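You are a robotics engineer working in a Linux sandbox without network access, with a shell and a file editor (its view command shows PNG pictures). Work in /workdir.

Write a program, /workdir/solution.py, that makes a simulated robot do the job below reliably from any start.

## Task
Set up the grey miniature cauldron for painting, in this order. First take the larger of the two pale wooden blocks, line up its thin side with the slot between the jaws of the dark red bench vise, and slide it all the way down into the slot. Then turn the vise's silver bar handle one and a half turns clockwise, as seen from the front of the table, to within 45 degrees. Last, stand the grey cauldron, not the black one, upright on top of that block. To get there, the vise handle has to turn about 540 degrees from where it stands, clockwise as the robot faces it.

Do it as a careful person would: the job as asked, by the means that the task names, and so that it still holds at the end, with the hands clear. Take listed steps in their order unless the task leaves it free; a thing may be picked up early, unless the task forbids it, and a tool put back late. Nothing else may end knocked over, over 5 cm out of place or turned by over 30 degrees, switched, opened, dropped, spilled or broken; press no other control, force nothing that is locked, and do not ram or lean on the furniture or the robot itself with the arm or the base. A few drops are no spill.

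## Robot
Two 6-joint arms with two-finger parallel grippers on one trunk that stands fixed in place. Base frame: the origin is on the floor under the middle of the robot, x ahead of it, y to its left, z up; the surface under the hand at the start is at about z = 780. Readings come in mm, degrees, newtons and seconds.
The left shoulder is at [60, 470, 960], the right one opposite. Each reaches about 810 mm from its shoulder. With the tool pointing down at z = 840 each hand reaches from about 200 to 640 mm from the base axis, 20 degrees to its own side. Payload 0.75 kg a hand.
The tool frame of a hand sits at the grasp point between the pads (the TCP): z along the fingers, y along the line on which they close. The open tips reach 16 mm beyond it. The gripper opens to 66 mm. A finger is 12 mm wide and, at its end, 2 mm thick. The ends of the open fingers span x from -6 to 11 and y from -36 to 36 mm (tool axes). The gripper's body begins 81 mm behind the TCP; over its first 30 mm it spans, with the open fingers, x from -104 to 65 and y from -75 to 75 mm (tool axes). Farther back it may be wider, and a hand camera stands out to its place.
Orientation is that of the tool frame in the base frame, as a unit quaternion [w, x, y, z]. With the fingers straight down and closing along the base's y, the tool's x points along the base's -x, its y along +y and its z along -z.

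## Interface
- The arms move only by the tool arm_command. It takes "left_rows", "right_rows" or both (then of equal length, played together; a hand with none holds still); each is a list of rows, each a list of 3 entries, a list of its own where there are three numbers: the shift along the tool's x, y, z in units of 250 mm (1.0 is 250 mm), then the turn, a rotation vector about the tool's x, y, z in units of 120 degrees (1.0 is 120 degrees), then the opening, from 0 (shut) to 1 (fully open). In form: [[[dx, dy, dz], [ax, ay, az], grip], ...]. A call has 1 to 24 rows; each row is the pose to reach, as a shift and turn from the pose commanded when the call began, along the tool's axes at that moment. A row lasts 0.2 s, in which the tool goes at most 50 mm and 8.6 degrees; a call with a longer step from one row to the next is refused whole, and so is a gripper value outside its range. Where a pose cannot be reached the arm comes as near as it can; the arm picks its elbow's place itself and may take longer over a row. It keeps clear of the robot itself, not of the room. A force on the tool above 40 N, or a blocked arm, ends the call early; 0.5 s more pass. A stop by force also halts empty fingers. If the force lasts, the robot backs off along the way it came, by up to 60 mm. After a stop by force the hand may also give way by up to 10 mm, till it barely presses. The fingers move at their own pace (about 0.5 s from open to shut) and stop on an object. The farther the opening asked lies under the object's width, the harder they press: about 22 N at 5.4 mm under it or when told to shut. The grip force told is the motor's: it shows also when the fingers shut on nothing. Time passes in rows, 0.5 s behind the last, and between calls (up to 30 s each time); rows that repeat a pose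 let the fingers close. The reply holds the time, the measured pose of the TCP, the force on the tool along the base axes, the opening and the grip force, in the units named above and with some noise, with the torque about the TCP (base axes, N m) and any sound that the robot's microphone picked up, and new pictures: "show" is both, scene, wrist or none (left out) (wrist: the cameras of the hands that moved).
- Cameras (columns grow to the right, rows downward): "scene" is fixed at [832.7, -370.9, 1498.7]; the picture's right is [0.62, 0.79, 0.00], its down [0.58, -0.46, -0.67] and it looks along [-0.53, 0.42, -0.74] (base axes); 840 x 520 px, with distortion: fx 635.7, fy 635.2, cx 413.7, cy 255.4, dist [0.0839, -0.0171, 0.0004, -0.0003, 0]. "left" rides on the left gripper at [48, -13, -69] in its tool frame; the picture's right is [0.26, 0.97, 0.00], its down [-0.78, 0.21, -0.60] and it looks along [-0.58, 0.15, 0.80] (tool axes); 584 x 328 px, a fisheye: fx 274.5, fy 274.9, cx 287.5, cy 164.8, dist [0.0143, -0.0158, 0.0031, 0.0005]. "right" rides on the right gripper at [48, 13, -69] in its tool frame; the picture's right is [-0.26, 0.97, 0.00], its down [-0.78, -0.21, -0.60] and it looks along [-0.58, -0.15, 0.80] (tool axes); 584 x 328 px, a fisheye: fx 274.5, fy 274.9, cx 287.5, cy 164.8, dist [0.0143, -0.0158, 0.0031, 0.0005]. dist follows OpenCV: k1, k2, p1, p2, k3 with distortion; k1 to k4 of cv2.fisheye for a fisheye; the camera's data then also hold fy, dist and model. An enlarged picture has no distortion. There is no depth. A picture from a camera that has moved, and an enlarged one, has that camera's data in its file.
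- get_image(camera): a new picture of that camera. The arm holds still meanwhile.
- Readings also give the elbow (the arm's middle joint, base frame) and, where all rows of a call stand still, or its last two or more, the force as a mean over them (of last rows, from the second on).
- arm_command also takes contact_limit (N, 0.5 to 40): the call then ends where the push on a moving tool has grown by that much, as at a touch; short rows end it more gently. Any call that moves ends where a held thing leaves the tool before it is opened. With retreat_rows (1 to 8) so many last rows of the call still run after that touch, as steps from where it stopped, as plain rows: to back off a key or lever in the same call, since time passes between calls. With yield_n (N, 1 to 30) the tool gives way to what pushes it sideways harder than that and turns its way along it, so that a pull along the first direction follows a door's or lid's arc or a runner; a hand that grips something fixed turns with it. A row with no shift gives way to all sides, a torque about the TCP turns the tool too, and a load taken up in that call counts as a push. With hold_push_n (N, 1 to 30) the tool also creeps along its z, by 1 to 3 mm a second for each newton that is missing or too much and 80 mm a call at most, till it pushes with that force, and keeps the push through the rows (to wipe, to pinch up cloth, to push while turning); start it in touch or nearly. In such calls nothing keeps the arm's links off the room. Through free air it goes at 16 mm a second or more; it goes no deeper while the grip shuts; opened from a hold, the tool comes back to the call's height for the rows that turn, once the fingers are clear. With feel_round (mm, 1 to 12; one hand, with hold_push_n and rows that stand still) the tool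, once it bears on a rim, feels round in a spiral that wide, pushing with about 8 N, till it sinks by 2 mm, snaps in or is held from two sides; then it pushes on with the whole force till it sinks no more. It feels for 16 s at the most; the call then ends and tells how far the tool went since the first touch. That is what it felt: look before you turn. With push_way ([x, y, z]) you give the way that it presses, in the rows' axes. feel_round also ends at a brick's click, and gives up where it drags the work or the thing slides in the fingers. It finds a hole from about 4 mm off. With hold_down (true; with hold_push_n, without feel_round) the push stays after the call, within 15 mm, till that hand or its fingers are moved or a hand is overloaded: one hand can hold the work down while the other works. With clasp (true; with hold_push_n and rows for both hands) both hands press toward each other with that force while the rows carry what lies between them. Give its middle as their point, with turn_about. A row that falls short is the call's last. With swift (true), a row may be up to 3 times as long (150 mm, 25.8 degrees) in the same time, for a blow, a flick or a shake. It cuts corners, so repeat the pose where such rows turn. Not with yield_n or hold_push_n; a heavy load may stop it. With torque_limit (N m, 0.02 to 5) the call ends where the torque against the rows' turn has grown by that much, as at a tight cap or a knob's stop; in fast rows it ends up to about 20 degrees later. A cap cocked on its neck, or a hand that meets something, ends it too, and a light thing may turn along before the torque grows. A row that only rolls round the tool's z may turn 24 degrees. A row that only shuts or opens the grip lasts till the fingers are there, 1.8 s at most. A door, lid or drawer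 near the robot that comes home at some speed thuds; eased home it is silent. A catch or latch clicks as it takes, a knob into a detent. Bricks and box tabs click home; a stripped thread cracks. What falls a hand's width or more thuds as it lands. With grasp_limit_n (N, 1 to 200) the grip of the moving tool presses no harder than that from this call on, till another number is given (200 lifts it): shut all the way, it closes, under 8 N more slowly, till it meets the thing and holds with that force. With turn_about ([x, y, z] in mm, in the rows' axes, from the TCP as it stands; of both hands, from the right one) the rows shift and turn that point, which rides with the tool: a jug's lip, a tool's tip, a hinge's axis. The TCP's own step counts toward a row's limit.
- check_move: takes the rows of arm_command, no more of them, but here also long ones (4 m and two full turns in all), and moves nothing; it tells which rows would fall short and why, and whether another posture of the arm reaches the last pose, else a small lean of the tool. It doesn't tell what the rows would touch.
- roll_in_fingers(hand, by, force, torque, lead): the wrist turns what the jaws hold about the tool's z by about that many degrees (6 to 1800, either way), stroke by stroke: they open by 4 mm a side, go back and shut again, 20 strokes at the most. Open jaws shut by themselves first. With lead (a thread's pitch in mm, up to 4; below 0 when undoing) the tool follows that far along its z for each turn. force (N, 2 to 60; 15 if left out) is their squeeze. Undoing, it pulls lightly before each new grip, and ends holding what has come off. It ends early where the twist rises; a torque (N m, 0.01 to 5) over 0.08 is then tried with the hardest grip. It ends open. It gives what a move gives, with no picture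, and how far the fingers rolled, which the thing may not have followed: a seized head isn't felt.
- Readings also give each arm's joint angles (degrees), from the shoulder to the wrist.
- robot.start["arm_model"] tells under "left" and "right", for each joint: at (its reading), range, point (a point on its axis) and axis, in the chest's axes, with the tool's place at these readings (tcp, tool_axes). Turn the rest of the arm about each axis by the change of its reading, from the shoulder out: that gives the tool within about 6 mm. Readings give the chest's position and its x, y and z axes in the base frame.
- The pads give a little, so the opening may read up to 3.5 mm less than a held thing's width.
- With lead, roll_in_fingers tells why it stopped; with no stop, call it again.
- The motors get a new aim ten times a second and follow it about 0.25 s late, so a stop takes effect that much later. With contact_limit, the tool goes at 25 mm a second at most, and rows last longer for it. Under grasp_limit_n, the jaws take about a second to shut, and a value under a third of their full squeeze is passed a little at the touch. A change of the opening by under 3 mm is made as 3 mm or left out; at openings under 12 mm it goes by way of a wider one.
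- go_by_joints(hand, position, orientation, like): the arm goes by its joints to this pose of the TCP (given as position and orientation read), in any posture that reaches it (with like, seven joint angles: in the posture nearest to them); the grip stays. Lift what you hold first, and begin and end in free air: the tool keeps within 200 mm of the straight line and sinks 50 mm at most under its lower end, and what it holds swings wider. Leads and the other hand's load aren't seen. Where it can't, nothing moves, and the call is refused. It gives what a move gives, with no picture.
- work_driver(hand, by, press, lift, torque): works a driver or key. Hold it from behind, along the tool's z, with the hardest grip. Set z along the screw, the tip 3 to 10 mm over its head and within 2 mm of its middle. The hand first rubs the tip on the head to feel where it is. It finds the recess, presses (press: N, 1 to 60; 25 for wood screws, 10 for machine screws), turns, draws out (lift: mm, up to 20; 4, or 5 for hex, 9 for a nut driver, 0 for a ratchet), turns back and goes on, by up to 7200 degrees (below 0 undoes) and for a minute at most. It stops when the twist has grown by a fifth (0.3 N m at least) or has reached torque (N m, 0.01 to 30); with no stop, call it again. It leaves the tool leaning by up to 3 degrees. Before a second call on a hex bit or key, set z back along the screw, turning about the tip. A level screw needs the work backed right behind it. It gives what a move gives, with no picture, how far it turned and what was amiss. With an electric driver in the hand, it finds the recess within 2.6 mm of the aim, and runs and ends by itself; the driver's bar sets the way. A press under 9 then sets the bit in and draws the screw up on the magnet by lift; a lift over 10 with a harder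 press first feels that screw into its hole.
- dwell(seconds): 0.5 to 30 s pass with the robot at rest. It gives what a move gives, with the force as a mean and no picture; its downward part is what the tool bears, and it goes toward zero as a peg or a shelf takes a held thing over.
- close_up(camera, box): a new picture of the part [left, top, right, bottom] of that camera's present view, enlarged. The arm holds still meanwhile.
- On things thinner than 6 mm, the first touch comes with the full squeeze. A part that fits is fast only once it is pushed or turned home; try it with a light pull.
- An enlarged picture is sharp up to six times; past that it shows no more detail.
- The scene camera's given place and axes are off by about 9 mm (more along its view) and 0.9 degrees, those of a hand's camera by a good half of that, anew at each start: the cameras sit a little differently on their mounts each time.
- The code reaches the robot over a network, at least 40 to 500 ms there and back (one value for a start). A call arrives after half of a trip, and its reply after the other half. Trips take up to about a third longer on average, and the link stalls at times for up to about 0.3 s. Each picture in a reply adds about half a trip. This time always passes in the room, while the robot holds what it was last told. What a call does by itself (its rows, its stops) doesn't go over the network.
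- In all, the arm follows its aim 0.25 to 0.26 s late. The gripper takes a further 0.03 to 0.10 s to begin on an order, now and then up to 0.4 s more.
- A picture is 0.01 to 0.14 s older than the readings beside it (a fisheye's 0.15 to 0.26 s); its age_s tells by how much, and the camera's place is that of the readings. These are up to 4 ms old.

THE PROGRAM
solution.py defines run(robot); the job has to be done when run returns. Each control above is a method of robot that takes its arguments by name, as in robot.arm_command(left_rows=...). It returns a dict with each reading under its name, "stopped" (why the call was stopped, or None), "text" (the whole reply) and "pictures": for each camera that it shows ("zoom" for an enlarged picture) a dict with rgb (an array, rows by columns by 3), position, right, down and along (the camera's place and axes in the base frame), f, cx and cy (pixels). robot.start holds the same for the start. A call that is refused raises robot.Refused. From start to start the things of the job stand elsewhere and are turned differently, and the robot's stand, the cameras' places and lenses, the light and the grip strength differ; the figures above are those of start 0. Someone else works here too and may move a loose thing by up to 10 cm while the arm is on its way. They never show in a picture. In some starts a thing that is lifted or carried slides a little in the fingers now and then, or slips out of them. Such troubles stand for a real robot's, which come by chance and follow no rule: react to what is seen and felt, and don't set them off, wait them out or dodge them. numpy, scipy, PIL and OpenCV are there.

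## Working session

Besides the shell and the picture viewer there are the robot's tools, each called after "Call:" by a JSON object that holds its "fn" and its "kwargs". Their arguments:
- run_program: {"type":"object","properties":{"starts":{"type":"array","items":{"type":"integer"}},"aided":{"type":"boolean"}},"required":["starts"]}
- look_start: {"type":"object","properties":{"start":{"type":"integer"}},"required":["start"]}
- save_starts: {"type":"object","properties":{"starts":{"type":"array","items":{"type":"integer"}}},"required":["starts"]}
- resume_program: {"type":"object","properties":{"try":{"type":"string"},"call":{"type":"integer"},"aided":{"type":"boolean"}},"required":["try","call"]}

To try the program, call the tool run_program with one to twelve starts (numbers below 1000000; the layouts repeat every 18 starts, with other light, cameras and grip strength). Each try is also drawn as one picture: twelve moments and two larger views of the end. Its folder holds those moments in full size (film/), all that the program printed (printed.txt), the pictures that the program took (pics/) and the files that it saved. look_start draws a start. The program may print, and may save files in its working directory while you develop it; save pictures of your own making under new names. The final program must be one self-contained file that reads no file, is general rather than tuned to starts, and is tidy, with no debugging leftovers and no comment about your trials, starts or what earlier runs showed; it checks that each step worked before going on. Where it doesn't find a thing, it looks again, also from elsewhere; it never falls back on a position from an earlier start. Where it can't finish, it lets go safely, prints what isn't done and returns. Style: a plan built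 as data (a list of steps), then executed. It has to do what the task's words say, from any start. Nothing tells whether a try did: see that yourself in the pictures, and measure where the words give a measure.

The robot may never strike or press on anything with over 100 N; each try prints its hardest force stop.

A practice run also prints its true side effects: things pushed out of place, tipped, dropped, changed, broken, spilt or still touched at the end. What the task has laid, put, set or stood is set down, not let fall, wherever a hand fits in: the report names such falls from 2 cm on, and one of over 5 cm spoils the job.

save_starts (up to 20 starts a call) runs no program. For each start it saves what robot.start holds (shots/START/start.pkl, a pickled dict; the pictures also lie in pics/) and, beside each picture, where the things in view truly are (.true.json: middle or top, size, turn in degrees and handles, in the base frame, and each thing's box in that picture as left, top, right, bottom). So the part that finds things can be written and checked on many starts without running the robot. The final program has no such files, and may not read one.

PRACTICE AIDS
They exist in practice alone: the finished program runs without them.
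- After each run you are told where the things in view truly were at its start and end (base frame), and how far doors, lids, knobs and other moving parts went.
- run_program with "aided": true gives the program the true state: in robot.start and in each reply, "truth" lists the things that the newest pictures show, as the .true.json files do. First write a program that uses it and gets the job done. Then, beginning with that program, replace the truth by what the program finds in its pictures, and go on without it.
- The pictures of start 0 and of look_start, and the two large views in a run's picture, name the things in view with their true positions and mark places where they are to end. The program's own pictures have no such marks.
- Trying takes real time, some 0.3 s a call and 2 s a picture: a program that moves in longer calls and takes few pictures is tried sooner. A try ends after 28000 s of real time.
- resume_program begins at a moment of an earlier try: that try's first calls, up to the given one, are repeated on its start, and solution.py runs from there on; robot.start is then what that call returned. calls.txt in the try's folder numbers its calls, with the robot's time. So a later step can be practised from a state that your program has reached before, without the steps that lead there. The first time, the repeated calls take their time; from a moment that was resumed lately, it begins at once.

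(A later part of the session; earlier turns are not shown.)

```bash
cd /workdir && ls -la . src dev && wc -l src/*.py && cat build.sh && cat src/00_geom.py src/10_shapes.py
```

```text
.:
total 112
drwxr-xr-x  9 agent agent  4096 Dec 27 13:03 .
drwxr-xr-x 22 root  root   4096 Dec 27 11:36 ..
-rwxr-xr-x  1 agent agent   264 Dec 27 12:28 build.sh
drwxr-xr-x  2 agent agent  4096 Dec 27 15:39 dev
drwxr-xr-x  2 agent agent  4096 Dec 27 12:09 pics
drwxr-xr-x 51 agent agent  4096 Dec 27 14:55 runs
drwxr-xr-x 20 agent agent  4096 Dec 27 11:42 shots
-rw-r--r--  1 agent agent 72153 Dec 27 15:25 solution.py
drwxr-xr-x  2 agent agent  4096 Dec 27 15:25 src
drwxr-xr-x  3 agent agent  4096 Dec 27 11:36 start0
drwxr-xr-x  3 agent agent  4096 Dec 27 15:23 tmp

dev:
total 69168
drwxr-xr-x 2 agent agent     4096 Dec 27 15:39 .
drwxr-xr-x 9 agent agent     4096 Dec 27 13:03 ..
-rw-r--r-- 1 agent agent    35967 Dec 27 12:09 E.pkl
-rw-r--r-- 1 agent agent      414 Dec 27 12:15 FP.pkl
-rw-r--r-- 1 agent agent     1951 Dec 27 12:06 P.pkl
-rw-r--r-- 1 agent agent      442 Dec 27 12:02 Ts.pkl
-rw-r--r-- 1 agent agent     2175 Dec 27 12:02 ba.py
-rw-r--r-- 1 agent agent     2451 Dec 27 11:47 base.py
-rw-r--r-- 1 agent agent      735 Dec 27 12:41 c1.py
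-rw-r--r-- 1 agent agent     1038 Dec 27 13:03 cap.py
-rw-r--r-- 1 agent agent      804 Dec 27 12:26 draw.py
-rw-r--r-- 1 agent agent     1198 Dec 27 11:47 e1.py
-rw-r--r-- 1 agent agent     1305 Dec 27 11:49 e2.py
-rw-r--r-- 1 agent agent      992 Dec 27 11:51 e3.py
-rw-r--r-- 1 agent agent     2061 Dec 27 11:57 e4.py
-rw-r--r-- 1 agent agent     1624 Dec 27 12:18 e5.py
-rw-r--r-- 1 agent agent      128 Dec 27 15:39 ed.py
-rw-r--r-- 1 agent agent     5169 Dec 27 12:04 fit.py
-rw-r--r-- 1 agent agent     1824 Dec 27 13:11 g1.py
-rw-r--r-- 1 agent agent     1199 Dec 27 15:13 g2.py
-rw-r--r-- 1 agent agent      674 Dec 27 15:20 g3.py
-rw-r--r-- 1 agent agent     1124 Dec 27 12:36 h1.py
-rw-r--r-- 1 agent agent     1279 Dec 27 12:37 h2.py
-rw-r--r-- 1 agent agent     5793 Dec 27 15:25 hook.py
-rw-r--r-- 1 agent agent      840 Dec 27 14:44 j1.py
-rw-r--r-- 1 agent agent     1599 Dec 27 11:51 kin.py
-rw-r--r-- 1 agent agent      292 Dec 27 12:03 lib.py
-rw-r--r-- 1 agent agent      258 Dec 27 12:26 lib2.py
-rwxr-xr-x 1 agent agent      276 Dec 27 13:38 log.sh
-rw-r--r-- 1 agent agent     3132 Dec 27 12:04 models.py
-rw-r--r-- 1 agent agent      835 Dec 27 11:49 mont.py
-rw-r--r-- 1 agent agent      951 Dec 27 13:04 p1.py
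-rw-r--r-- 1 agent agent     2758 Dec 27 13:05 p2.py
-rw-r--r-- 1 agent agent      900 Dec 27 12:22 plot.py
-rw-r--r-- 1 agent agent      596 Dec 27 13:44 q1.py
-rw-r--r-- 1 agent agent     1133 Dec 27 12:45 s1.py
-rw-r--r-- 1 agent agent      471 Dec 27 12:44 s2.py
-rw-r--r-- 1 agent agent      798 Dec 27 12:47 s3.py
-rw-r--r-- 1 agent agent      554 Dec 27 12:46 s4.py
-rw-r--r-- 1 agent agent     1886 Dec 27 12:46 s5.py
-rw-r--r-- 1 agent agent     1492 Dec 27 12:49 s6.py
-rw-r--r-- 1 agent agent      741 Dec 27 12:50 s7.py
-rw-r--r-- 1 agent agent      901 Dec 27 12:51 s8.py
-rw-r--r-- 1 agent agent      589 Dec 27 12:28 show.py
-rw-r--r-- 1 agent agent      367 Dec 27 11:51 t1.py
-rw-r--r-- 1 agent agent      297 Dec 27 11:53 t2.py
-rw-r--r-- 1 agent agent      552 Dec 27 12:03 t3.py
-rw-r--r-- 1 agent agent     1543 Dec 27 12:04 t4.py
-rw-r--r-- 1 agent agent     2478 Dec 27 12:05 t5.py
-rw-r--r-- 1 agent agent     1017 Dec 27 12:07 t6.py
-rw-r--r-- 1 agent agent     1150 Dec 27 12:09 t7.py
-rw-r--r-- 1 agent agent     3917 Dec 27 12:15 t8.py
-rw-r--r-- 1 agent agent      827 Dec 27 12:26 t9.py
-rw-r--r-- 1 agent agent     1144 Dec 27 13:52 v1.py
-rw-r--r-- 1 agent agent      997 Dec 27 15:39 v2.py
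-rw-r--r-- 1 agent agent      983 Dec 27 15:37 v3.py
-rw-r--r-- 1 agent agent 35270573 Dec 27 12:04 views.pkl
-rw-r--r-- 1 agent agent 35270573 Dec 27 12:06 views2.pkl
-rw-r--r-- 1 agent agent     6354 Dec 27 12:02 vis.py
-rw-r--r-- 1 agent agent      827 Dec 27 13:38 x1.py
-rw-r--r-- 1 agent agent     1313 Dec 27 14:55 x2.py

src:
total 88
drwxr-xr-x 2 agent agent  4096 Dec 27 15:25 .
drwxr-xr-x 9 agent agent  4096 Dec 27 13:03 ..
-rw-r--r-- 1 agent agent  2111 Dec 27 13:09 00_geom.py
-rw-r--r-- 1 agent agent  6949 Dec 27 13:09 10_shapes.py
-rw-r--r-- 1 agent agent 10028 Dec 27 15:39 20_vision.py
-rw-r--r-- 1 agent agent  7913 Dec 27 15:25 30_arm.py
-rw-r--r-- 1 agent agent  6892 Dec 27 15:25 40_world.py
-rw-r--r-- 1 agent agent  8897 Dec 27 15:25 50_moves.py
-rw-r--r-- 1 agent agent  2612 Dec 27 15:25 60_loads.py
-rw-r--r-- 1 agent agent  7145 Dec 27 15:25 65_finder.py
-rw-r--r-- 1 agent agent 13252 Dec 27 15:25 70_job.py
   96 src/00_geom.py
  124 src/10_shapes.py
  184 src/20_vision.py
  162 src/30_arm.py
  137 src/40_world.py
  181 src/50_moves.py
   47 src/60_loads.py
  142 src/65_finder.py
  287 src/70_job.py
 1360 total
#!/bin/bash
# usage: build.sh [dev]
cd /workdir
if [ "$1" = dev ]; then cat src/[0-8]*.py dev/draw.py $2 dev/hook.py > solution.py; else cat src/[0-8]*.py > solution.py; fi
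python3 -c "compile(open('solution.py').read(),'solution.py','exec')" && wc -l solution.py
import copy
import functools
import itertools
import math
from typing import Callable, NamedTuple

import cv2
import numpy as np
from scipy.spatial import ConvexHull
from scipy.spatial.transform import Rotation


# ---------------------------------------------------------------- poses (4 x 4; mm and degrees)

X, Y, Z = np.eye(3)


def pose(place=(0, 0, 0), turn=(0, 0, 0)):
    T = np.eye(4)
    T[:3, :3] = cv2.Rodrigues(np.radians(np.asarray(turn, float)))[0]
    T[:3, 3] = place
    return T


def frame(place, axes):
    T = pose(place)
    T[:3, :3] = Rotation.from_matrix(np.array(axes, float).T).as_matrix()
    return T


def inv(T):
    U = np.eye(4)
    U[:3, :3] = T[:3, :3].T
    U[:3, 3] = -T[:3, :3].T @ T[:3, 3]
    return U


def apply(T, points):
    return np.asarray(points, float) @ T[:3, :3].T + T[:3, 3]


def turn_of(T):
    return np.degrees(Rotation.from_matrix(T[:3, :3]).as_rotvec())


def yaw_of(T):
    return math.degrees(math.atan2(T[1, 0] - T[0, 1], T[0, 0] + T[1, 1]))


def tilt_of(T):
    return math.degrees(math.acos(np.clip(T[2, 2], -1, 1)))


def change(A, B):
    """The shift and turn that lead from pose A to pose B, in the axes of A."""
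    D = inv(A) @ B
    return np.r_[D[:3, 3], turn_of(D)]


def nudged(T, by):
    """T shifted, and turned about its own origin, in the outer axes."""
    U = pose(turn=by[3:]) @ T
    U[:3, 3] = T[:3, 3] + by[:3]
    return U


def blend(A, B, share):
    by = change(A, B) * share
    return A @ pose(by[:3], by[3:])


def raised(T, height):
    return pose((0, 0, height)) @ T


def aimed(place, lean=0.0, heading=0.0):
    """Tool pose: fingers down, leaned forward by `lean`, then swung to `heading` about the vertical."""
    return pose(place, (0, 0, heading)) @ pose(turn=(0, 180 - lean, 0))


def wrap(angle, period=360.0):
    return (angle + period / 2) % period - period / 2


def unit(v):
    return v / np.maximum(np.linalg.norm(v, axis=-1, keepdims=True), 1e-9)


def grid(*spans):
    return np.array(list(itertools.product(*spans)), float)


def sigmoid(x):
    return 1 / (1 + np.exp(-np.clip(x, -30, 30)))


# ---------------------------------------------------------------- shapes of the things

BALL = unit(np.array([d for d in grid(*[(-1, 0, 1)] * 3) if d.any()]))


class Part:
    """A convex body of one material: the hull of `points`, grown by `rounding`."""

    def __init__(self, points, material, rounding=0.0, creases=(), rough=False):
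        self.points = np.asarray(points, float)
        self.material, self.rounding, self.creases, self.rough = material, rounding, creases, rough
        grown = (self.points[:, None] + rounding * BALL).reshape(-1, 3) if rounding else self.points
        self.planes = np.unique(ConvexHull(grown).equations.round(4), axis=0)
        self.middle = self.points.mean(0)
        self.radius = np.linalg.norm(self.points - self.middle, axis=1).max() + rounding

    def moved(self, T):
        part = copy.copy(self)
        part.points, part.middle, part.planes = apply(T, self.points), apply(T, self.middle), self.planes @ inv(T)
        return part

    def distance(self, points):
        return (points @ self.planes[:, :3].T + self.planes[:, 3]).max(-1)

    def entry(self, rays):
        """How far from the origin each ray enters the body; infinite where it misses."""
        found = np.full(len(rays), np.inf)
        near = self.middle @ self.middle - (rays @ self.middle) ** 2 < self.radius ** 2
        slope = rays[near] @ self.planes[:, :3].T
        at = -self.planes[:, 3] / np.where(np.abs(slope) < 1e-9, 1e-9, slope)
        first = np.where(slope < 0, at, -np.inf).max(1)
        last = np.where(slope >= 0, at, np.inf).min(1)
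        found[near] = np.where((first < last) & (first > 0), first, np.inf)
        return found

    def edges(self, spacing):
        """Outline and creases as seen from the origin: rows of point, tangent, outward normal, is-a-crease."""
        ahead = unit(self.middle)
        side = unit(np.cross(ahead, np.eye(3)[np.argmin(np.abs(ahead))]))
        depth = self.points @ ahead
        if self.rough or depth.min() < 1:
            return np.zeros((0, 10))
        flat = self.points @ np.column_stack([side, np.cross(ahead, side)]) / depth[:, None]
        ring = cv2.convexHull((flat * 1000).astype(np.float32), returnPoints=False).ravel()
        pairs = list(zip(ring, np.roll(ring, -1)))
        known = {frozenset(pair) for pair in pairs}
        pairs = np.array(pairs + [pair for pair in self.creases if frozenset(pair) not in known])
        a, b = self.points[pairs[:, 0]], self.points[pairs[:, 1]]
        ends = np.cumsum(np.linalg.norm(unit(a) - unit(b), axis=1))
        at = np.arange(spacing / 2, ends[-1], spacing)
        k = np.searchsorted(ends, at)
        share = 1 - (ends[k] - at) / np.diff(ends, prepend=0)[k]
        normal = unit(np.cross(b, a))[k]
        points = a[k] + (b - a)[k] * share[:, None] + self.rounding * normal
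        return np.column_stack([points, unit(b - a)[k], normal, k >= len(ring)])


def moved(parts, T):
    return [part.moved(T) for part in parts]


def box(x, y, z, material, rounding=0.0, **more):
    return Part(grid(*[(min(s) + rounding, max(s) - rounding) for s in (x, y, z)]), material, rounding, **more)


def lathe(profile, material, axis=2, middle=(0, 0, 0), rounding=0.0, sides=12):
    """A round body from pairs of radius and height along the given axis."""
    a = np.linspace(0, 2 * np.pi, sides, endpoint=False)
    rings = [np.column_stack([r * np.cos(a), r * np.sin(a), np.full(sides, h)]) for r, h in profile]
    return Part(np.roll(np.vstack(rings), axis + 1, axis=1) + middle, material, rounding)


@functools.lru_cache(maxsize=None)
def gripper(gap):
    """The two fingers at this opening, the gripper's body and the wrist, in the tool frame."""
    wedge = np.array([(-1.8, -.1, 15.6), (8.2, -.1, 15.6), (-1.8, 1.2, 15.6), (8.2, 1.2, 15.6),
                      (-20.4, 5, -37.7), (18, 4.5, -37.7), (-18, 20, -37.7), (19.6, 22.6, -37.7)])
    knuckle = np.vstack([grid((-28, 31), (6, 31), (-60, -48)), grid((-19, 19), (4, 22), (-35,))])
    fingers = [Part((points + (0, gap / 2, 0)) * (1, side, 1), 'black', rough=points is knuckle)
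               for side in (-1, 1) for points in (wedge, knuckle)]
    return fingers + [box((-104, 65), (-75, 75), (-111, -81), 'black', rough=True),
                      box((-45, 45), (-45, 45), (-240, -111), 'black', rough=True)]


FINGERTIP = np.array([3.2, 0, 15.6])

# The vise's frame lies on the table under the middle of the slot; x points from the handle to the fixed jaw.
SLOT_FLOOR, JAW_TOP = 30.0, 61.6
HUB = np.array([-123.0, 0, 44.0])
JAW_TRAVEL = 3.0 / 360
ARCH = [(11.9 * math.cos(a), 44 + 11.9 * math.sin(a)) for a in np.radians(np.linspace(20, 160, 9))]
VISE = [box((-45.7, 48.5), (-49.6, 49.6), (0, 7.6), 'red', 1.9),
        box((13.3, 44.1), (-31.5, 31.5), (4, 33), 'red', 2),
        box((18.7, 43.2), (-31, 31), (28, 61), 'red', 1.2),
        box((16.1, 18.7), (-31.8, 31.8), (33.7, JAW_TOP), 'steel'),
        box((-75.7, 20), (-23.7, 23.7), (8, SLOT_FLOOR), 'red', 2),
        Part([(x, y, z) for x in (-74.8, -62.1) for y, z in ARCH + [(-17.6, 29), (17.6, 29)]], 'red', 1),
        *[box((-58.8, 15), (side * 23.2, side * 25.8), (24.6, 30), 'steel') for side in (-1, 1)],
        *[lathe([(4.7, 7), (4.7, 11.3)], 'steel', 2, at) for at in grid((-34.1, 36.8), (-39, 39), (0,))]]
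JAW = [box((-34.3, -18.7), (-31.3, 31.3), (30, 60.8), 'red', 1.5),
       box((-39.1, -19.2), (-32.1, 32.1), (20, 34), 'red', 2),
       box((-18.7, -16.1), (-31.8, 31.8), (33.7, JAW_TOP), 'steel'),
       lathe([(5.2, -114), (5.2, -28)], 'steel', 0, HUB * (0, 0, 1)),
       lathe([(7.9, -130.9), (7.9, -113.2)], 'steel', 0, HUB * (0, 0, 1), sides=16)]
HANDLE = [lathe([(3, -30.5), (3, 30.5)], 'steel', 1),
          *[lathe([(5.1, side * 30.3), (5.1, side * 37.7)], 'black', 1) for side in (-1, 1)]]

# The block's thin side is along its x. The cauldron's lugs are along its y and one foot is on its x.
BLOCK_HALF = np.array([12.5, 20, 20])
BLOCK = [box(*zip(-BLOCK_HALF, BLOCK_HALF), 'wood',
             creases=[(i, i | bit) for i in range(8) for bit in (1, 2, 4) if not i & bit])]
POT_HALF, FOOT_RADIUS, RIM_HEIGHT = 24.0, 15.3, 22.4
RIM = np.array([apply(pose(turn=Z * a), (24.8, 0, RIM_HEIGHT)) for a in range(0, 361, 20)])
POT_MARKS = [*[box((-3.2, 3.2), (side * 23, side * 30.4), (14.1, 21), 'grey', 1.2) for side in (-1, 1)],
             *[lathe([(1.4, -POT_HALF), (4.2, -15)], 'grey', 2, apply(pose(turn=Z * a), X * FOOT_RADIUS))
               for a in (0, 120, 240)]]
POT = [lathe([(13.2, -18), (20.6, -15), (22.9, -12), (25.9, -8), (27.8, -4), (28.8, 0), (29, 4), (28.2, 8),
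              (26.6, 12), (24, 16)], 'grey', sides=32),
       lathe([(22.6, 14), (23.5, 21.2)], 'grey', sides=24),
       lathe([(20.2, 21.2), (20.2, 21.4)], 'hollow', sides=32),
       *[Part(ends, 'grey', 1.5) for ends in zip(RIM, RIM[1:])], *POT_MARKS]
SHAPES = {'vise': VISE, 'jaw': JAW, 'handle': HANDLE, 'block': BLOCK, 'cauldron': POT}
```

```bash
cd /workdir && cat src/20_vision.py
```

```text
# ---------------------------------------------------------------- matching shapes to pictures

class View:
    """One picture. `mount` is its camera's given pose on `carrier`, the hand that bears it."""

    def __init__(self, picture, carrier, carrier_pose, balance=1.0):
        self.data, self.carrier, self.focal = picture, carrier, picture['f']
        self.rgb = (picture['rgb'] * balance).astype(np.float32)
        self.soft = cv2.GaussianBlur(self.rgb, (0, 0), self.focal / 275)
        self.mount = inv(carrier_pose) @ frame(picture['position'], [picture[k] for k in ('right', 'down', 'along')])
        self.fisheye = picture.get('model') == 'fisheye'

    def pixels(self, points):
        k = self.data.get('dist', np.zeros(4))
        if self.fisheye:
            off = np.maximum(np.hypot(points[..., 0], points[..., 1]), 1e-9)
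            angle = np.arctan2(off, points[..., 2])
            xy = points[..., :2] * (angle * np.polyval([*k[::-1], 1], angle ** 2) / off)[..., None]
        else:
            xy = points[..., :2] / np.maximum(points[..., 2:], 1e-3)
            xy = xy * np.polyval([k[1], k[0], 1], np.minimum((xy * xy).sum(-1, keepdims=True), 2))
        return xy * [self.focal, self.data.get('fy', self.focal)] + [self.data['cx'], self.data['cy']]

    def colours(self, pixels, soft=False):
        return cv2.remap(self.soft if soft else self.rgb, pixels.astype(np.float32), None, cv2.INTER_LINEAR,
                         borderMode=cv2.BORDER_REPLICATE)

    def shows(self, pixels, margin=4):
        height, width = self.rgb.shape[:2]
        u, v = np.abs(pixels[..., 0] - width / 2), np.abs(pixels[..., 1] - height / 2)
        inside = (u < width / 2 - margin) & (v < height / 2 - margin)
        return inside & (np.hypot(u, v) < .49 * width) if self.fisheye else inside


def white_balance(view, carrier_pose):
    """The gains that give the bare table top in front of a hand its usual colour."""
    bare = grid(np.arange(340, 481, 10), carrier_pose[1, 3] + np.arange(-100, 101, 10), (TABLE,))
    at = view.pixels(apply(inv(carrier_pose @ view.mount), bare))[None]
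    return np.array([178, 142, 100]) / np.maximum(np.median(view.colours(at)[view.shows(at)], axis=0), 20)


def looks_like(material, colours):
    """How well pixel colours suit a material, from 0 to 1."""
    r, g, b = np.moveaxis(colours, -1, 0)
    red = sigmoid((np.minimum(r - g, r - 2 * g + b) / (r + g + 12) - .09) / .025)
    warmth = (r - b) / (r + b + 12)
    if material == 'red':
        return red
    if material == 'black':
        return sigmoid((80 - np.maximum(r, b)) / 10) * (1 - .7 * red)
    if material == 'grey':
        return .25 + .75 * sigmoid((.2 - warmth) / .03)
    if material == 'wood':
        return sigmoid((warmth - .06) / .03) * sigmoid((r - 65) / 8) * (1 - .7 * red)
    return 1 - .7 * red


class Outline:
    """The edges that a shape at pose T (in the camera's frame) would show, with `others` standing around it."""

    def __init__(self, view, parts, T, others=(), spacing=4.0, most=None):
        self.view = view
        parts = moved(parts, T)
        each = [part.edges(spacing / view.focal) for part in parts]
        edges = np.column_stack([np.vstack(each), np.repeat(np.arange(len(each)), [len(e) for e in each])])
        whole = len(edges)
        edges = edges[view.shows(view.pixels(edges[:, :3]))]
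        points, normals, crease, owner = edges[:, :3], edges[:, 6:9], edges[:, 9] > 0, edges[:, 10]
        far = np.linalg.norm(points, axis=1)
        aside = normals * np.maximum(far * 1.5 / view.focal, .4)[:, None]
        rays = unit(np.vstack([points - aside, points + aside, points]))
        everything = parts + list(others)
        hits = np.array([part.entry(rays) for part in everything]).reshape(len(everything), 3, len(points))
        depth = hits.min(0)
        first = np.where(np.isinf(depth), -1, hits.argmin(0))
        inner, outer = np.array([part.material for part in everything] + [''])[first[:2]]
        free = (depth[2] > far - .6) | ((first[2] == owner) & ~crease)
        bordering = (first[0] == owner) & (inner != outer) & ((depth[1] > far - 2) | (first[1] < len(parts)))
        keep = np.flatnonzero(free & (crease | bordering))
        self.share = len(keep) / max(whole, 1)
        if most and len(keep) > most:
            keep = keep[np.linspace(0, len(keep) - 1, most).astype(int)]
        self.points, self.inner, self.outer = points[keep], inner[keep], outer[keep]
        self.pixels = view.pixels(self.points)
        self.along = unit(view.pixels(self.points + .05 * edges[keep, 3:6]) - self.pixels)
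        self.across = self.along[:, ::-1] * (1, -1)
        outward = view.pixels(self.points + .05 * normals[keep]) - self.pixels
        self.across *= np.sign((outward * self.across).sum(1))[:, None]

    def __len__(self):
        return len(self.points)

    def slopes(self, T):
        """By how many pixels each edge moves across itself as the shape at T shifts or turns along its axes."""
        tried = [apply(T @ pose(d[:3], d[3:]) @ inv(T), self.points) for d in np.eye(6) * .01]
        return ((self.view.pixels(np.array(tried)) - self.pixels) * self.across).sum(-1).T / .01

    def evidence(self, inside, outside, near_inside, near_outside):
        """From 0 to 1: a sharp change of colour, with the right materials on its two sides."""
        contrast = ((near_inside - near_outside) ** 2).sum(-1) / ((near_inside + near_outside).sum(-1) / 760 + .05)
        score = contrast / (contrast + 16 ** 2)
        for a, b in set(zip(self.inner, self.outer)):
            k = (self.inner == a) & (self.outer == b)
            score[k] *= looks_like(a, inside[k])
            if b:
                score[k] *= looks_like(b, outside[k])
            elif a in ('red', 'black'):
                score[k] *= 1 - .85 * looks_like(a, outside[k])
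        return score

    def sweep(self, shifts):
        """How well the outline fits at each of these shifts (camera axes)."""
        at = self.view.pixels(self.points[:, None] + shifts)
        step = self.across[:, None] * self.view.focal / 110
        inside, outside = self.view.colours(at - step, True), self.view.colours(at + step, True)
        return (self.evidence(inside, outside, inside, outside) * self.view.shows(at)).mean(0)

    def crossings(self, reach):
        """The picture's edges up to `reach` pixels across the outline: their offsets and their evidence."""
        steps = np.arange(-reach - 3.5, reach + 3.51, .5)
        at = self.pixels[:, None] + steps[:, None] * self.across[:, None]
        c = sum(self.view.colours(at + k * self.along[:, None]) for k in (-1.5, 0, 1.5)) / 3
        slope = np.linalg.norm(c[:, 4:-8] - c[:, 8:-4], axis=-1)
        before, here, after = slope[:, :-2], slope[:, 1:-1], slope[:, 2:]
        offsets = steps[7:-7] + np.clip((before - after) / np.minimum(before - 2 * here + after, -1e-6), -1, 1) / 4
        score = self.evidence(c[:, 2:-12], c[:, 12:-2], c[:, 5:-9], c[:, 9:-5])
        return offsets, score * (here >= before) * (here > after) * self.view.shows(at[:, 7:-7], 2)


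FEWEST_EDGES = 15


def refine(view, parts, prior, cov, T, others):
    """Pull pose T onto the picture's edges, under a Gaussian prior. Returns the quality, pose and covariance."""
    weight = np.linalg.inv(cov)
    reaches, spare = [5, 3, 2, 1.2], 6
    while reaches:
        outline = Outline(view, parts, T, others, 4 * max(1, view.focal / 600))
        if len(outline) < FEWEST_EDGES:
            return 0.0, T, cov
        scale = view.focal / np.median(np.linalg.norm(outline.points, axis=1))
        reach = max(3, reaches[0] * scale)
        offsets, score = outline.crossings(reach)
        slopes, by, away = outline.slopes(T), np.zeros(6), change(prior, T)
        for width in np.geomspace(reach / 2, max(.9, reach / 4), 8):
            gain = score / (1 + ((offsets - (slopes @ by)[:, None]) / width) ** 2) ** 2
            wanted = offsets[np.arange(len(outline)), gain.argmax(1)]
            pull = slopes.T * gain.max(1) / (2 * max(width, .4 * scale)) ** 2
            certainty = pull @ slopes + weight
            by = np.linalg.solve(certainty, pull @ wanted - weight @ away)
        T = T @ pose(by[:3], by[3:])
        if spare and np.abs(slopes @ by).max() > reach / 5:
            spare -= 1
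        else:
            reaches.pop(0)
    return gain.max(1).mean(), T, np.linalg.inv(certainty)


def locate(view, parts, prior, cov, others):
    """Match a shape that is about at `prior`: sweep it across the picture, then refine it from a few starts."""
    outline = Outline(view, parts, prior, others, most=100)
    if len(outline) < FEWEST_EDGES:
        return 0.0, prior, cov
    middle = outline.points.mean(0)
    far, axes = np.linalg.norm(middle), np.linalg.svd(middle[None])[2]
    lever = np.radians(np.cross(np.eye(3), apply(inv(prior), middle))).T
    effect = axes[1:] @ prior[:3, :3] @ np.hstack([np.eye(3), lever])
    across = effect @ cov @ effect.T + .3 * np.eye(2)
    count = min(25, int(3.5 * math.sqrt(np.linalg.eigvalsh(across)[-1]) * 180 / far))
    shifts = grid(*[np.arange(-count, count + 1) * far / 180] * 2)
    oddness = (shifts @ np.linalg.inv(across) * shifts).sum(1)
    scores = outline.sweep(shifts @ axes[1:]) * (1 - .012 * oddness)
    best = shifts[scores.argmax()]
    rest = np.where(np.linalg.norm(shifts - best, axis=1) > 3, scores, 0)
    picks = [best, shifts[rest.argmax()]] if rest.max() > .7 * scores.max() else [best]
    gain = cov @ effect.T @ np.linalg.inv(across)
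    starts = [gain @ shift for shift in picks]
    doubt = np.linalg.cholesky(cov - gain @ effect @ cov)
    _, sizes, ways = np.linalg.svd(outline.slopes(prior) @ doubt * far / view.focal / math.sqrt(len(outline)), False)
    starts += [starts[0] + doubt @ way * side for way in ways[:3][sizes[:3] > 1] for side in (-1.4, 1.4)]
    fits = [refine(view, parts, prior, cov, prior @ pose(by[:3], by[3:]), others) for by in starts]
    return max(fits, key=lambda fit: fit[0])
```

```bash
cd /workdir && cat src/30_arm.py src/40_world.py
```

```text
# ---------------------------------------------------------------- the arms

class Chain:
    """Kinematics of one arm, from the robot's own arm model."""

    def __init__(self, start, side):
        model = start['arm_model'][side]
        chest = frame(start['chest position'], start['chest axes'])
        self.used = [i for i, (low, high) in enumerate(model['range']) if high > low]
        self.rest, self.ranges, points, axes = (np.array(model[k], float)[self.used]
                                                for k in ('at', 'range', 'point', 'axis'))
        self.points, self.axes = apply(chest, points), unit(axes) @ chest[:3, :3].T
        self.tip = chest @ frame(model['tcp'], model['tool_axes'])
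        self.hand = 1 if side == 'right' else -1

    def links(self, joints):
        T, links = np.eye(4), []
        for axis, point, angle in zip(self.axes, self.points, joints - self.rest):
            step = pose(turn=axis * angle)
            step[:3, 3] = point - step[:3, :3] @ point
            T = T @ step
            links.append(T)
        return np.array(links)

    def tool(self, joints):
        return self.links(joints)[-1] @ self.tip

    def solve(self, T, joints):
        """The joint angles near `joints` that put the tool at T, or None."""
        weights = np.array([1, 1, 1, 4, 4, 4.0])
        for _ in range(40):
            links = self.links(joints)
            now = links[-1] @ self.tip
            error = np.r_[T[:3, 3] - now[:3, 3], turn_of(T @ inv(now))] * weights
            if np.abs(error).max() < .02:
                return joints
            axes = np.einsum('kij,kj->ki', links[:, :3, :3], self.axes)
            points = np.einsum('kij,kj->ki', links[:, :3, :3], self.points) + links[:, :3, 3]
            slopes = np.hstack([np.radians(np.cross(axes, now[:3, 3] - points)), axes]) * weights
            step = np.linalg.solve(slopes @ slopes.T + 1e-3 * np.eye(6), slopes @ error)
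            joints = joints + step * min(1, 25 / np.abs(step).max())
        return None

    def posture(self, T):
        """The joint angles for T with the elbow up and the wrist bent downward, or None."""
        way = apply(T, (0, 0, -200)) - self.points[1]
        waist = self.hand * math.degrees(math.atan2(way[1], way[0]))
        joints = self.solve(T, np.array([waist, 25, 85, 0, 60, wrap(waist - self.hand * (yaw_of(T @ inv(aimed((0, 0, 0))))))]))
        if joints is None:
            return None
        if joints[4] < 0:
            joints = joints * (1, 1, 1, 1, -1, 1) + (0, 0, 0, 180, 0, 180)
        joints = self.solve(T, wrap(joints))
        return joints if self.allows(joints) else None

    def allows(self, joints):
        return (joints is not None and joints[2] > 30
                and np.all(joints > self.ranges[:, 0] + 4) and np.all(joints < self.ranges[:, 1] - 4))

    def strain(self, joints):
        """Zero for a comfortable posture; it grows as the elbow or the wrist straightens or a joint nears its end."""
        ends = np.minimum(joints - self.ranges[:, 0], self.ranges[:, 1] - joints).min()
        return sum(max(0, lack) ** 2 for lack in ((62 - joints[2]) / 12, (32 - joints[4]) / 10, (35 - ends) / 20))


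class Hand:
    """One arm. Each joint rests short of its aim by a sag and by friction; both are learned and made up for."""
    WIDEST = 66.0
    SAG = (.05, 1.55, .55, 0, .1, 0)
    FRICTION = (.12, 1.35, .15, .15, .2, .1)
    SLACK = np.array([.04, .05, .07, .2, .2, .3])

    def __init__(self, robot, side):
        self.robot, self.side, self.chain = robot, side, Chain(robot.start, side)
        self.outward, self.way = -self.chain.hand, np.ones(6)
        self.opening = self.asked = 1.0
        self.trail = np.column_stack([self.SAG, self.FRICTION])
        self.doubt = np.array([np.diag([.3, .1]) ** 2] * 6)
        self.note(robot.start)
        self.aim, self.seen_at = self.read, self.joints

    def note(self, reply):
        w, x, y, z = reply[self.side + '_orientation']
        self.read = frame(reply[self.side + '_position'], Rotation.from_quat([x, y, z, w]).as_matrix().T)
        told = np.array(reply[self.side + '_joint angles'], float)[self.chain.used]
        solved = self.chain.solve(self.read, told)
        self.joints = told if solved is None or np.abs(solved - told).max() > 3 else solved
        self.gap = reply[self.side + '_finger_gap']

    def crept(self, shift):
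        """Take note that the arm has come to rest a little off its last reading."""
        joints = self.chain.solve(pose(shift) @ self.read, self.joints)
        if joints is not None:
            self.read, self.joints = pose(shift) @ self.read, joints

    def jump(self, joints):
        """Go to a posture through free air by the robot's own joint move, which also makes the aim known."""
        T = self.chain.tool(joints)
        like = np.zeros(7)
        like[self.chain.used] = joints
        self.way = np.where(joints < self.joints, -1.0, 1.0)
        reply = self.robot.go_by_joints(hand=self.side, position=T[:3, 3].tolist(), like=like.tolist(),
                                        orientation=np.roll(Rotation.from_matrix(T[:3, :3]).as_quat(), 1).tolist())
        self.note(self.robot.dwell(seconds=.6))
        self.aim = self.read if reply['stopped'] else T
        return not reply['stopped']

    def follow(self, postures, free=True):
        """Run through joint postures, one a row. Returns False if the arm was stopped."""
        aims, last, way = [], self.joints, self.way
        for joints in postures:
            moving = np.abs(joints - last) > self.SLACK
            before, way = way, np.where(moving, np.sign(joints - last), way)
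            lead = way * self.trail[:, 1] - self.trail[:, 0]
            if not aims and way[1] != before[1]:
                aims.append(self.chain.tool(last + lead))
            aims.append(self.chain.tool(joints + lead))
            last = np.where(moving, joints, last)
        self.way = way
        done = self.command(aims + aims[-1:])
        if done and free:
            self.learn(self.joints - (postures[-1] + lead))
        return done

    def learn(self, lags):
        for j, lag in enumerate(lags):
            seen = np.array([1, -self.way[j]])
            doubt = self.doubt[j] + np.diag([.12, .02]) ** 2
            gain = doubt @ seen / (seen @ doubt @ seen + .1 ** 2)
            self.trail[j] += gain * np.clip(lag - seen @ self.trail[j], -1.5, 1.5)
            self.doubt[j] = doubt - np.outer(gain, seen @ doubt)
        self.trail[:, 1] = np.clip(self.trail[:, 1], 0, np.array(self.FRICTION) + .5)

    def command(self, aims, **limits):
        rows = []
        for A, B in zip([self.aim] + aims, aims):
            by = change(A, B)
            count = int(max(np.linalg.norm(by[:3]) / 48, np.linalg.norm(by[3:]) / 8.2)) + 1
            rows += [blend(A, B, (k + 1) / count) for k in range(count)]
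        while rows:
            batch, rows = rows[:24], rows[24:]
            steps = [change(self.aim, T) for T in batch]
            limits[self.side + '_rows'] = [[(s[:3] / 250).tolist(), (s[3:] / 120).tolist(), self.opening] for s in steps]
            reply = self.robot.arm_command(**limits)
            self.note(reply)
            self.aim, self.asked = batch[-1], self.opening
            if reply['stopped']:
                self.aim = self.read
                self.doubt[:, 0, 0] += .3 ** 2
                return False
        return True

    def inch(self, swing=0.0, sink=0.0):
        """Swing the aim about the first joint and let it sink; neither turns the sticky shoulder joint back."""
        waist = pose(self.chain.points[0])
        return self.command([raised(waist @ pose(turn=Z * swing) @ inv(waist) @ self.aim, -sink)] * 2)

    def open_to(self, gap, **limits):
        self.opening = float(np.clip(gap / self.WIDEST, 0, 1))
        return self.command([self.aim] * 2, **limits)


# ---------------------------------------------------------------- what is known of the hands and the things

TABLE = 780.0
GOOD_MATCH = {'vise': .35, 'handle': .3, 'block': .3, 'cauldron': .26, 'left': .65, 'right': .65}
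CELL = 50.0


class World:
    """A Gaussian belief about the errors of the joints and cameras and about the poses of the things."""
    MISMATCH = np.diag([.3, .3, .3, .25, .25, .25]) ** 2
    PLAY = np.array([.15, .2, .25, .6, .45, .6])

    def __init__(self, hands):
        self.hands, self.places = hands, {}
        names = list(hands) + [side + ' camera' for side in hands] + list(SHAPES)
        self.slots = {name: slice(6 * i, 6 * i + 6) for i, name in enumerate(names)}
        self.state, self.cov = np.zeros(6 * len(names)), np.zeros((6 * len(names),) * 2)
        for side in hands:
            self.loosen(side, (.8, .8, 1, 2.5, 2.5, 3))
            self.loosen(side + ' camera', (3.5, 3.5, 4.5, .35, .35, .35))

    def copy(self):
        twin = copy.copy(self)
        twin.places, twin.state, twin.cov = dict(self.places), self.state.copy(), self.cov.copy()
        return twin

    def loosen(self, name, spread):
        self.cov[self.slots[name], self.slots[name]] += np.diag(spread) ** 2

    def put(self, name, T, parent, spread):
        """Take the thing to be at T in the frame of `parent`, give or take `spread`."""
        slot = self.slots[name]
        self.places[name] = parent, T
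        self.state[slot] = self.cov[slot] = self.cov[:, slot] = 0
        self.loosen(name, spread)
        if name == 'vise':
            self.places.setdefault('jaw', ('vise', np.eye(4)))

    def hand_over(self, name, parent, spread):
        """From now on the thing, where it is, goes with another parent."""
        self.put(name, self.within(name, parent), parent, spread)

    def pose(self, name, state=None):
        state = self.state if state is None else state
        if name == 'base':
            return np.eye(4)
        if name in self.hands:
            return self.hands[name].chain.tool(self.hands[name].joints + state[self.slots[name]])
        parent, T = self.places[name]
        return self.pose(parent, state) @ nudged(T, state[self.slots[name]])

    def within(self, name, other):
        return inv(self.pose(other)) @ self.pose(name)

    def camera(self, view, state):
        return self.pose(view.carrier, state) @ nudged(view.mount, state[self.slots[view.carrier + ' camera']])

    def shape(self, name):
        return gripper(self.hands[name].gap) if name in self.hands else SHAPES[name]

    def held_by(self, side):
        return [name for name, (parent, _) in self.places.items() if parent == side]

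    def parts(self, names, origin=np.eye(4)):
        return [part for name in names for part in moved(self.shape(name), inv(origin) @ self.pose(name))]

    def drift(self):
        """The gears have play, so the joints' errors change a little with each move."""
        for side, hand in self.hands.items():
            travel = np.abs(hand.joints - hand.seen_at)
            self.loosen(side, self.PLAY * np.clip(travel / 8 + travel.max() / 40, .12, 1))
            hand.seen_at = hand.joints

    def others(self, view, *names):
        """The parts of everything else, as the camera of this view has them."""
        return self.parts([n for n in [*self.hands, *self.places] if n not in names], self.camera(view, self.state))

    def exposed(self, view, name):
        """The share of a thing that is in the picture and isn't hidden by something else."""
        points = np.vstack([part.points for part in self.parts([name], self.camera(view, self.state))])
        depth = np.min([part.entry(unit(points)) for part in self.others(view, name)], axis=0)
        return np.mean(view.shows(view.pixels(points)) & (depth > np.linalg.norm(points, axis=1) - 1))

    def measure(self, view, name):
        """Match a thing in a picture and, if it fits, learn from it. Returns the quality of the fit."""
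        def seen(state):
            return inv(self.camera(view, state)) @ self.pose(name, state)

        prior = seen(self.state)
        slopes = np.column_stack([change(prior, seen(self.state + d)) for d in np.eye(len(self.state)) * .01]) / .01
        cov = slopes @ self.cov @ slopes.T + self.MISMATCH
        names = [name, 'jaw'] if name == 'vise' else [name]
        parts = self.parts(names, self.pose(name))
        quality, T, remaining = locate(view, parts, prior, cov, self.others(view, *names))
        if quality >= GOOD_MATCH[name]:
            gain, by = self.cov @ slopes.T @ np.linalg.inv(cov), np.zeros(len(self.state))
            for _ in range(3):
                by = gain @ (change(seen(self.state + by), T) + slopes @ by)
            self.state, self.cov = self.state + by, self.cov - gain @ (cov - remaining) @ gain.T
        return quality

    def spin(self, view, name, parts, axis, angles):
        """Turn the belief of a thing about one of its axes, to the angle at which these parts of it show best."""
        T = inv(self.camera(view, self.state)) @ self.pose(name)
        others = self.others(view, name) + moved([part for part in SHAPES[name] if part not in parts], T)
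        scale = view.focal / np.linalg.norm(T[:3, 3])

        def score(angle):
            outline = Outline(view, parts, T @ pose(turn=axis * angle), others, max(2, scale))
            return (outline.crossings(max(2, 1.2 * scale))[1].max(1) - .4).sum() if len(outline) else 0

        parent, rest = self.places[name]
        self.places[name] = parent, rest @ pose(turn=axis * max(angles, key=score))
        turn = np.r_[0, 0, 0, rest[:3, :3] @ axis * 4]
        self.cov[self.slots[name], self.slots[name]] += np.outer(turn, turn)

    def candidates(self, view, parts, stances, parent, cells, count):
        """The best poses (in the frame of `parent`) of a shape in any of `stances`, in squares around `cells`."""
        ground = inv(self.camera(view, self.state)) @ self.pose(parent)
        span = np.arange(-CELL / 2, CELL / 2, 2.5)
        shifts, found = grid(span, span, (0,)), []
        for cell in cells:
            at = view.pixels(apply(ground, cell + shifts + stances[0][:3, 3] * (0, 0, 1)))[None]
            if (looks_like(parts[0].material, view.colours(at, True)) * view.shows(at)).max() < .6:
                continue
            for stance in stances:
                outline = Outline(view, parts, ground @ pose(cell) @ stance, most=56)
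                if len(outline) >= FEWEST_EDGES:
                    scores = outline.sweep(shifts @ ground[:3, :3].T)
                    found.append((scores.max(), pose(cell + shifts[scores.argmax()]) @ stance))
        best = []
        for _, T in sorted(found, key=lambda f: -f[0]):
            if sum(np.linalg.norm(T[:3, 3] - U[:3, 3]) < 20 for U in best) < 2:
                best.append(T)
        return best[:count]
```

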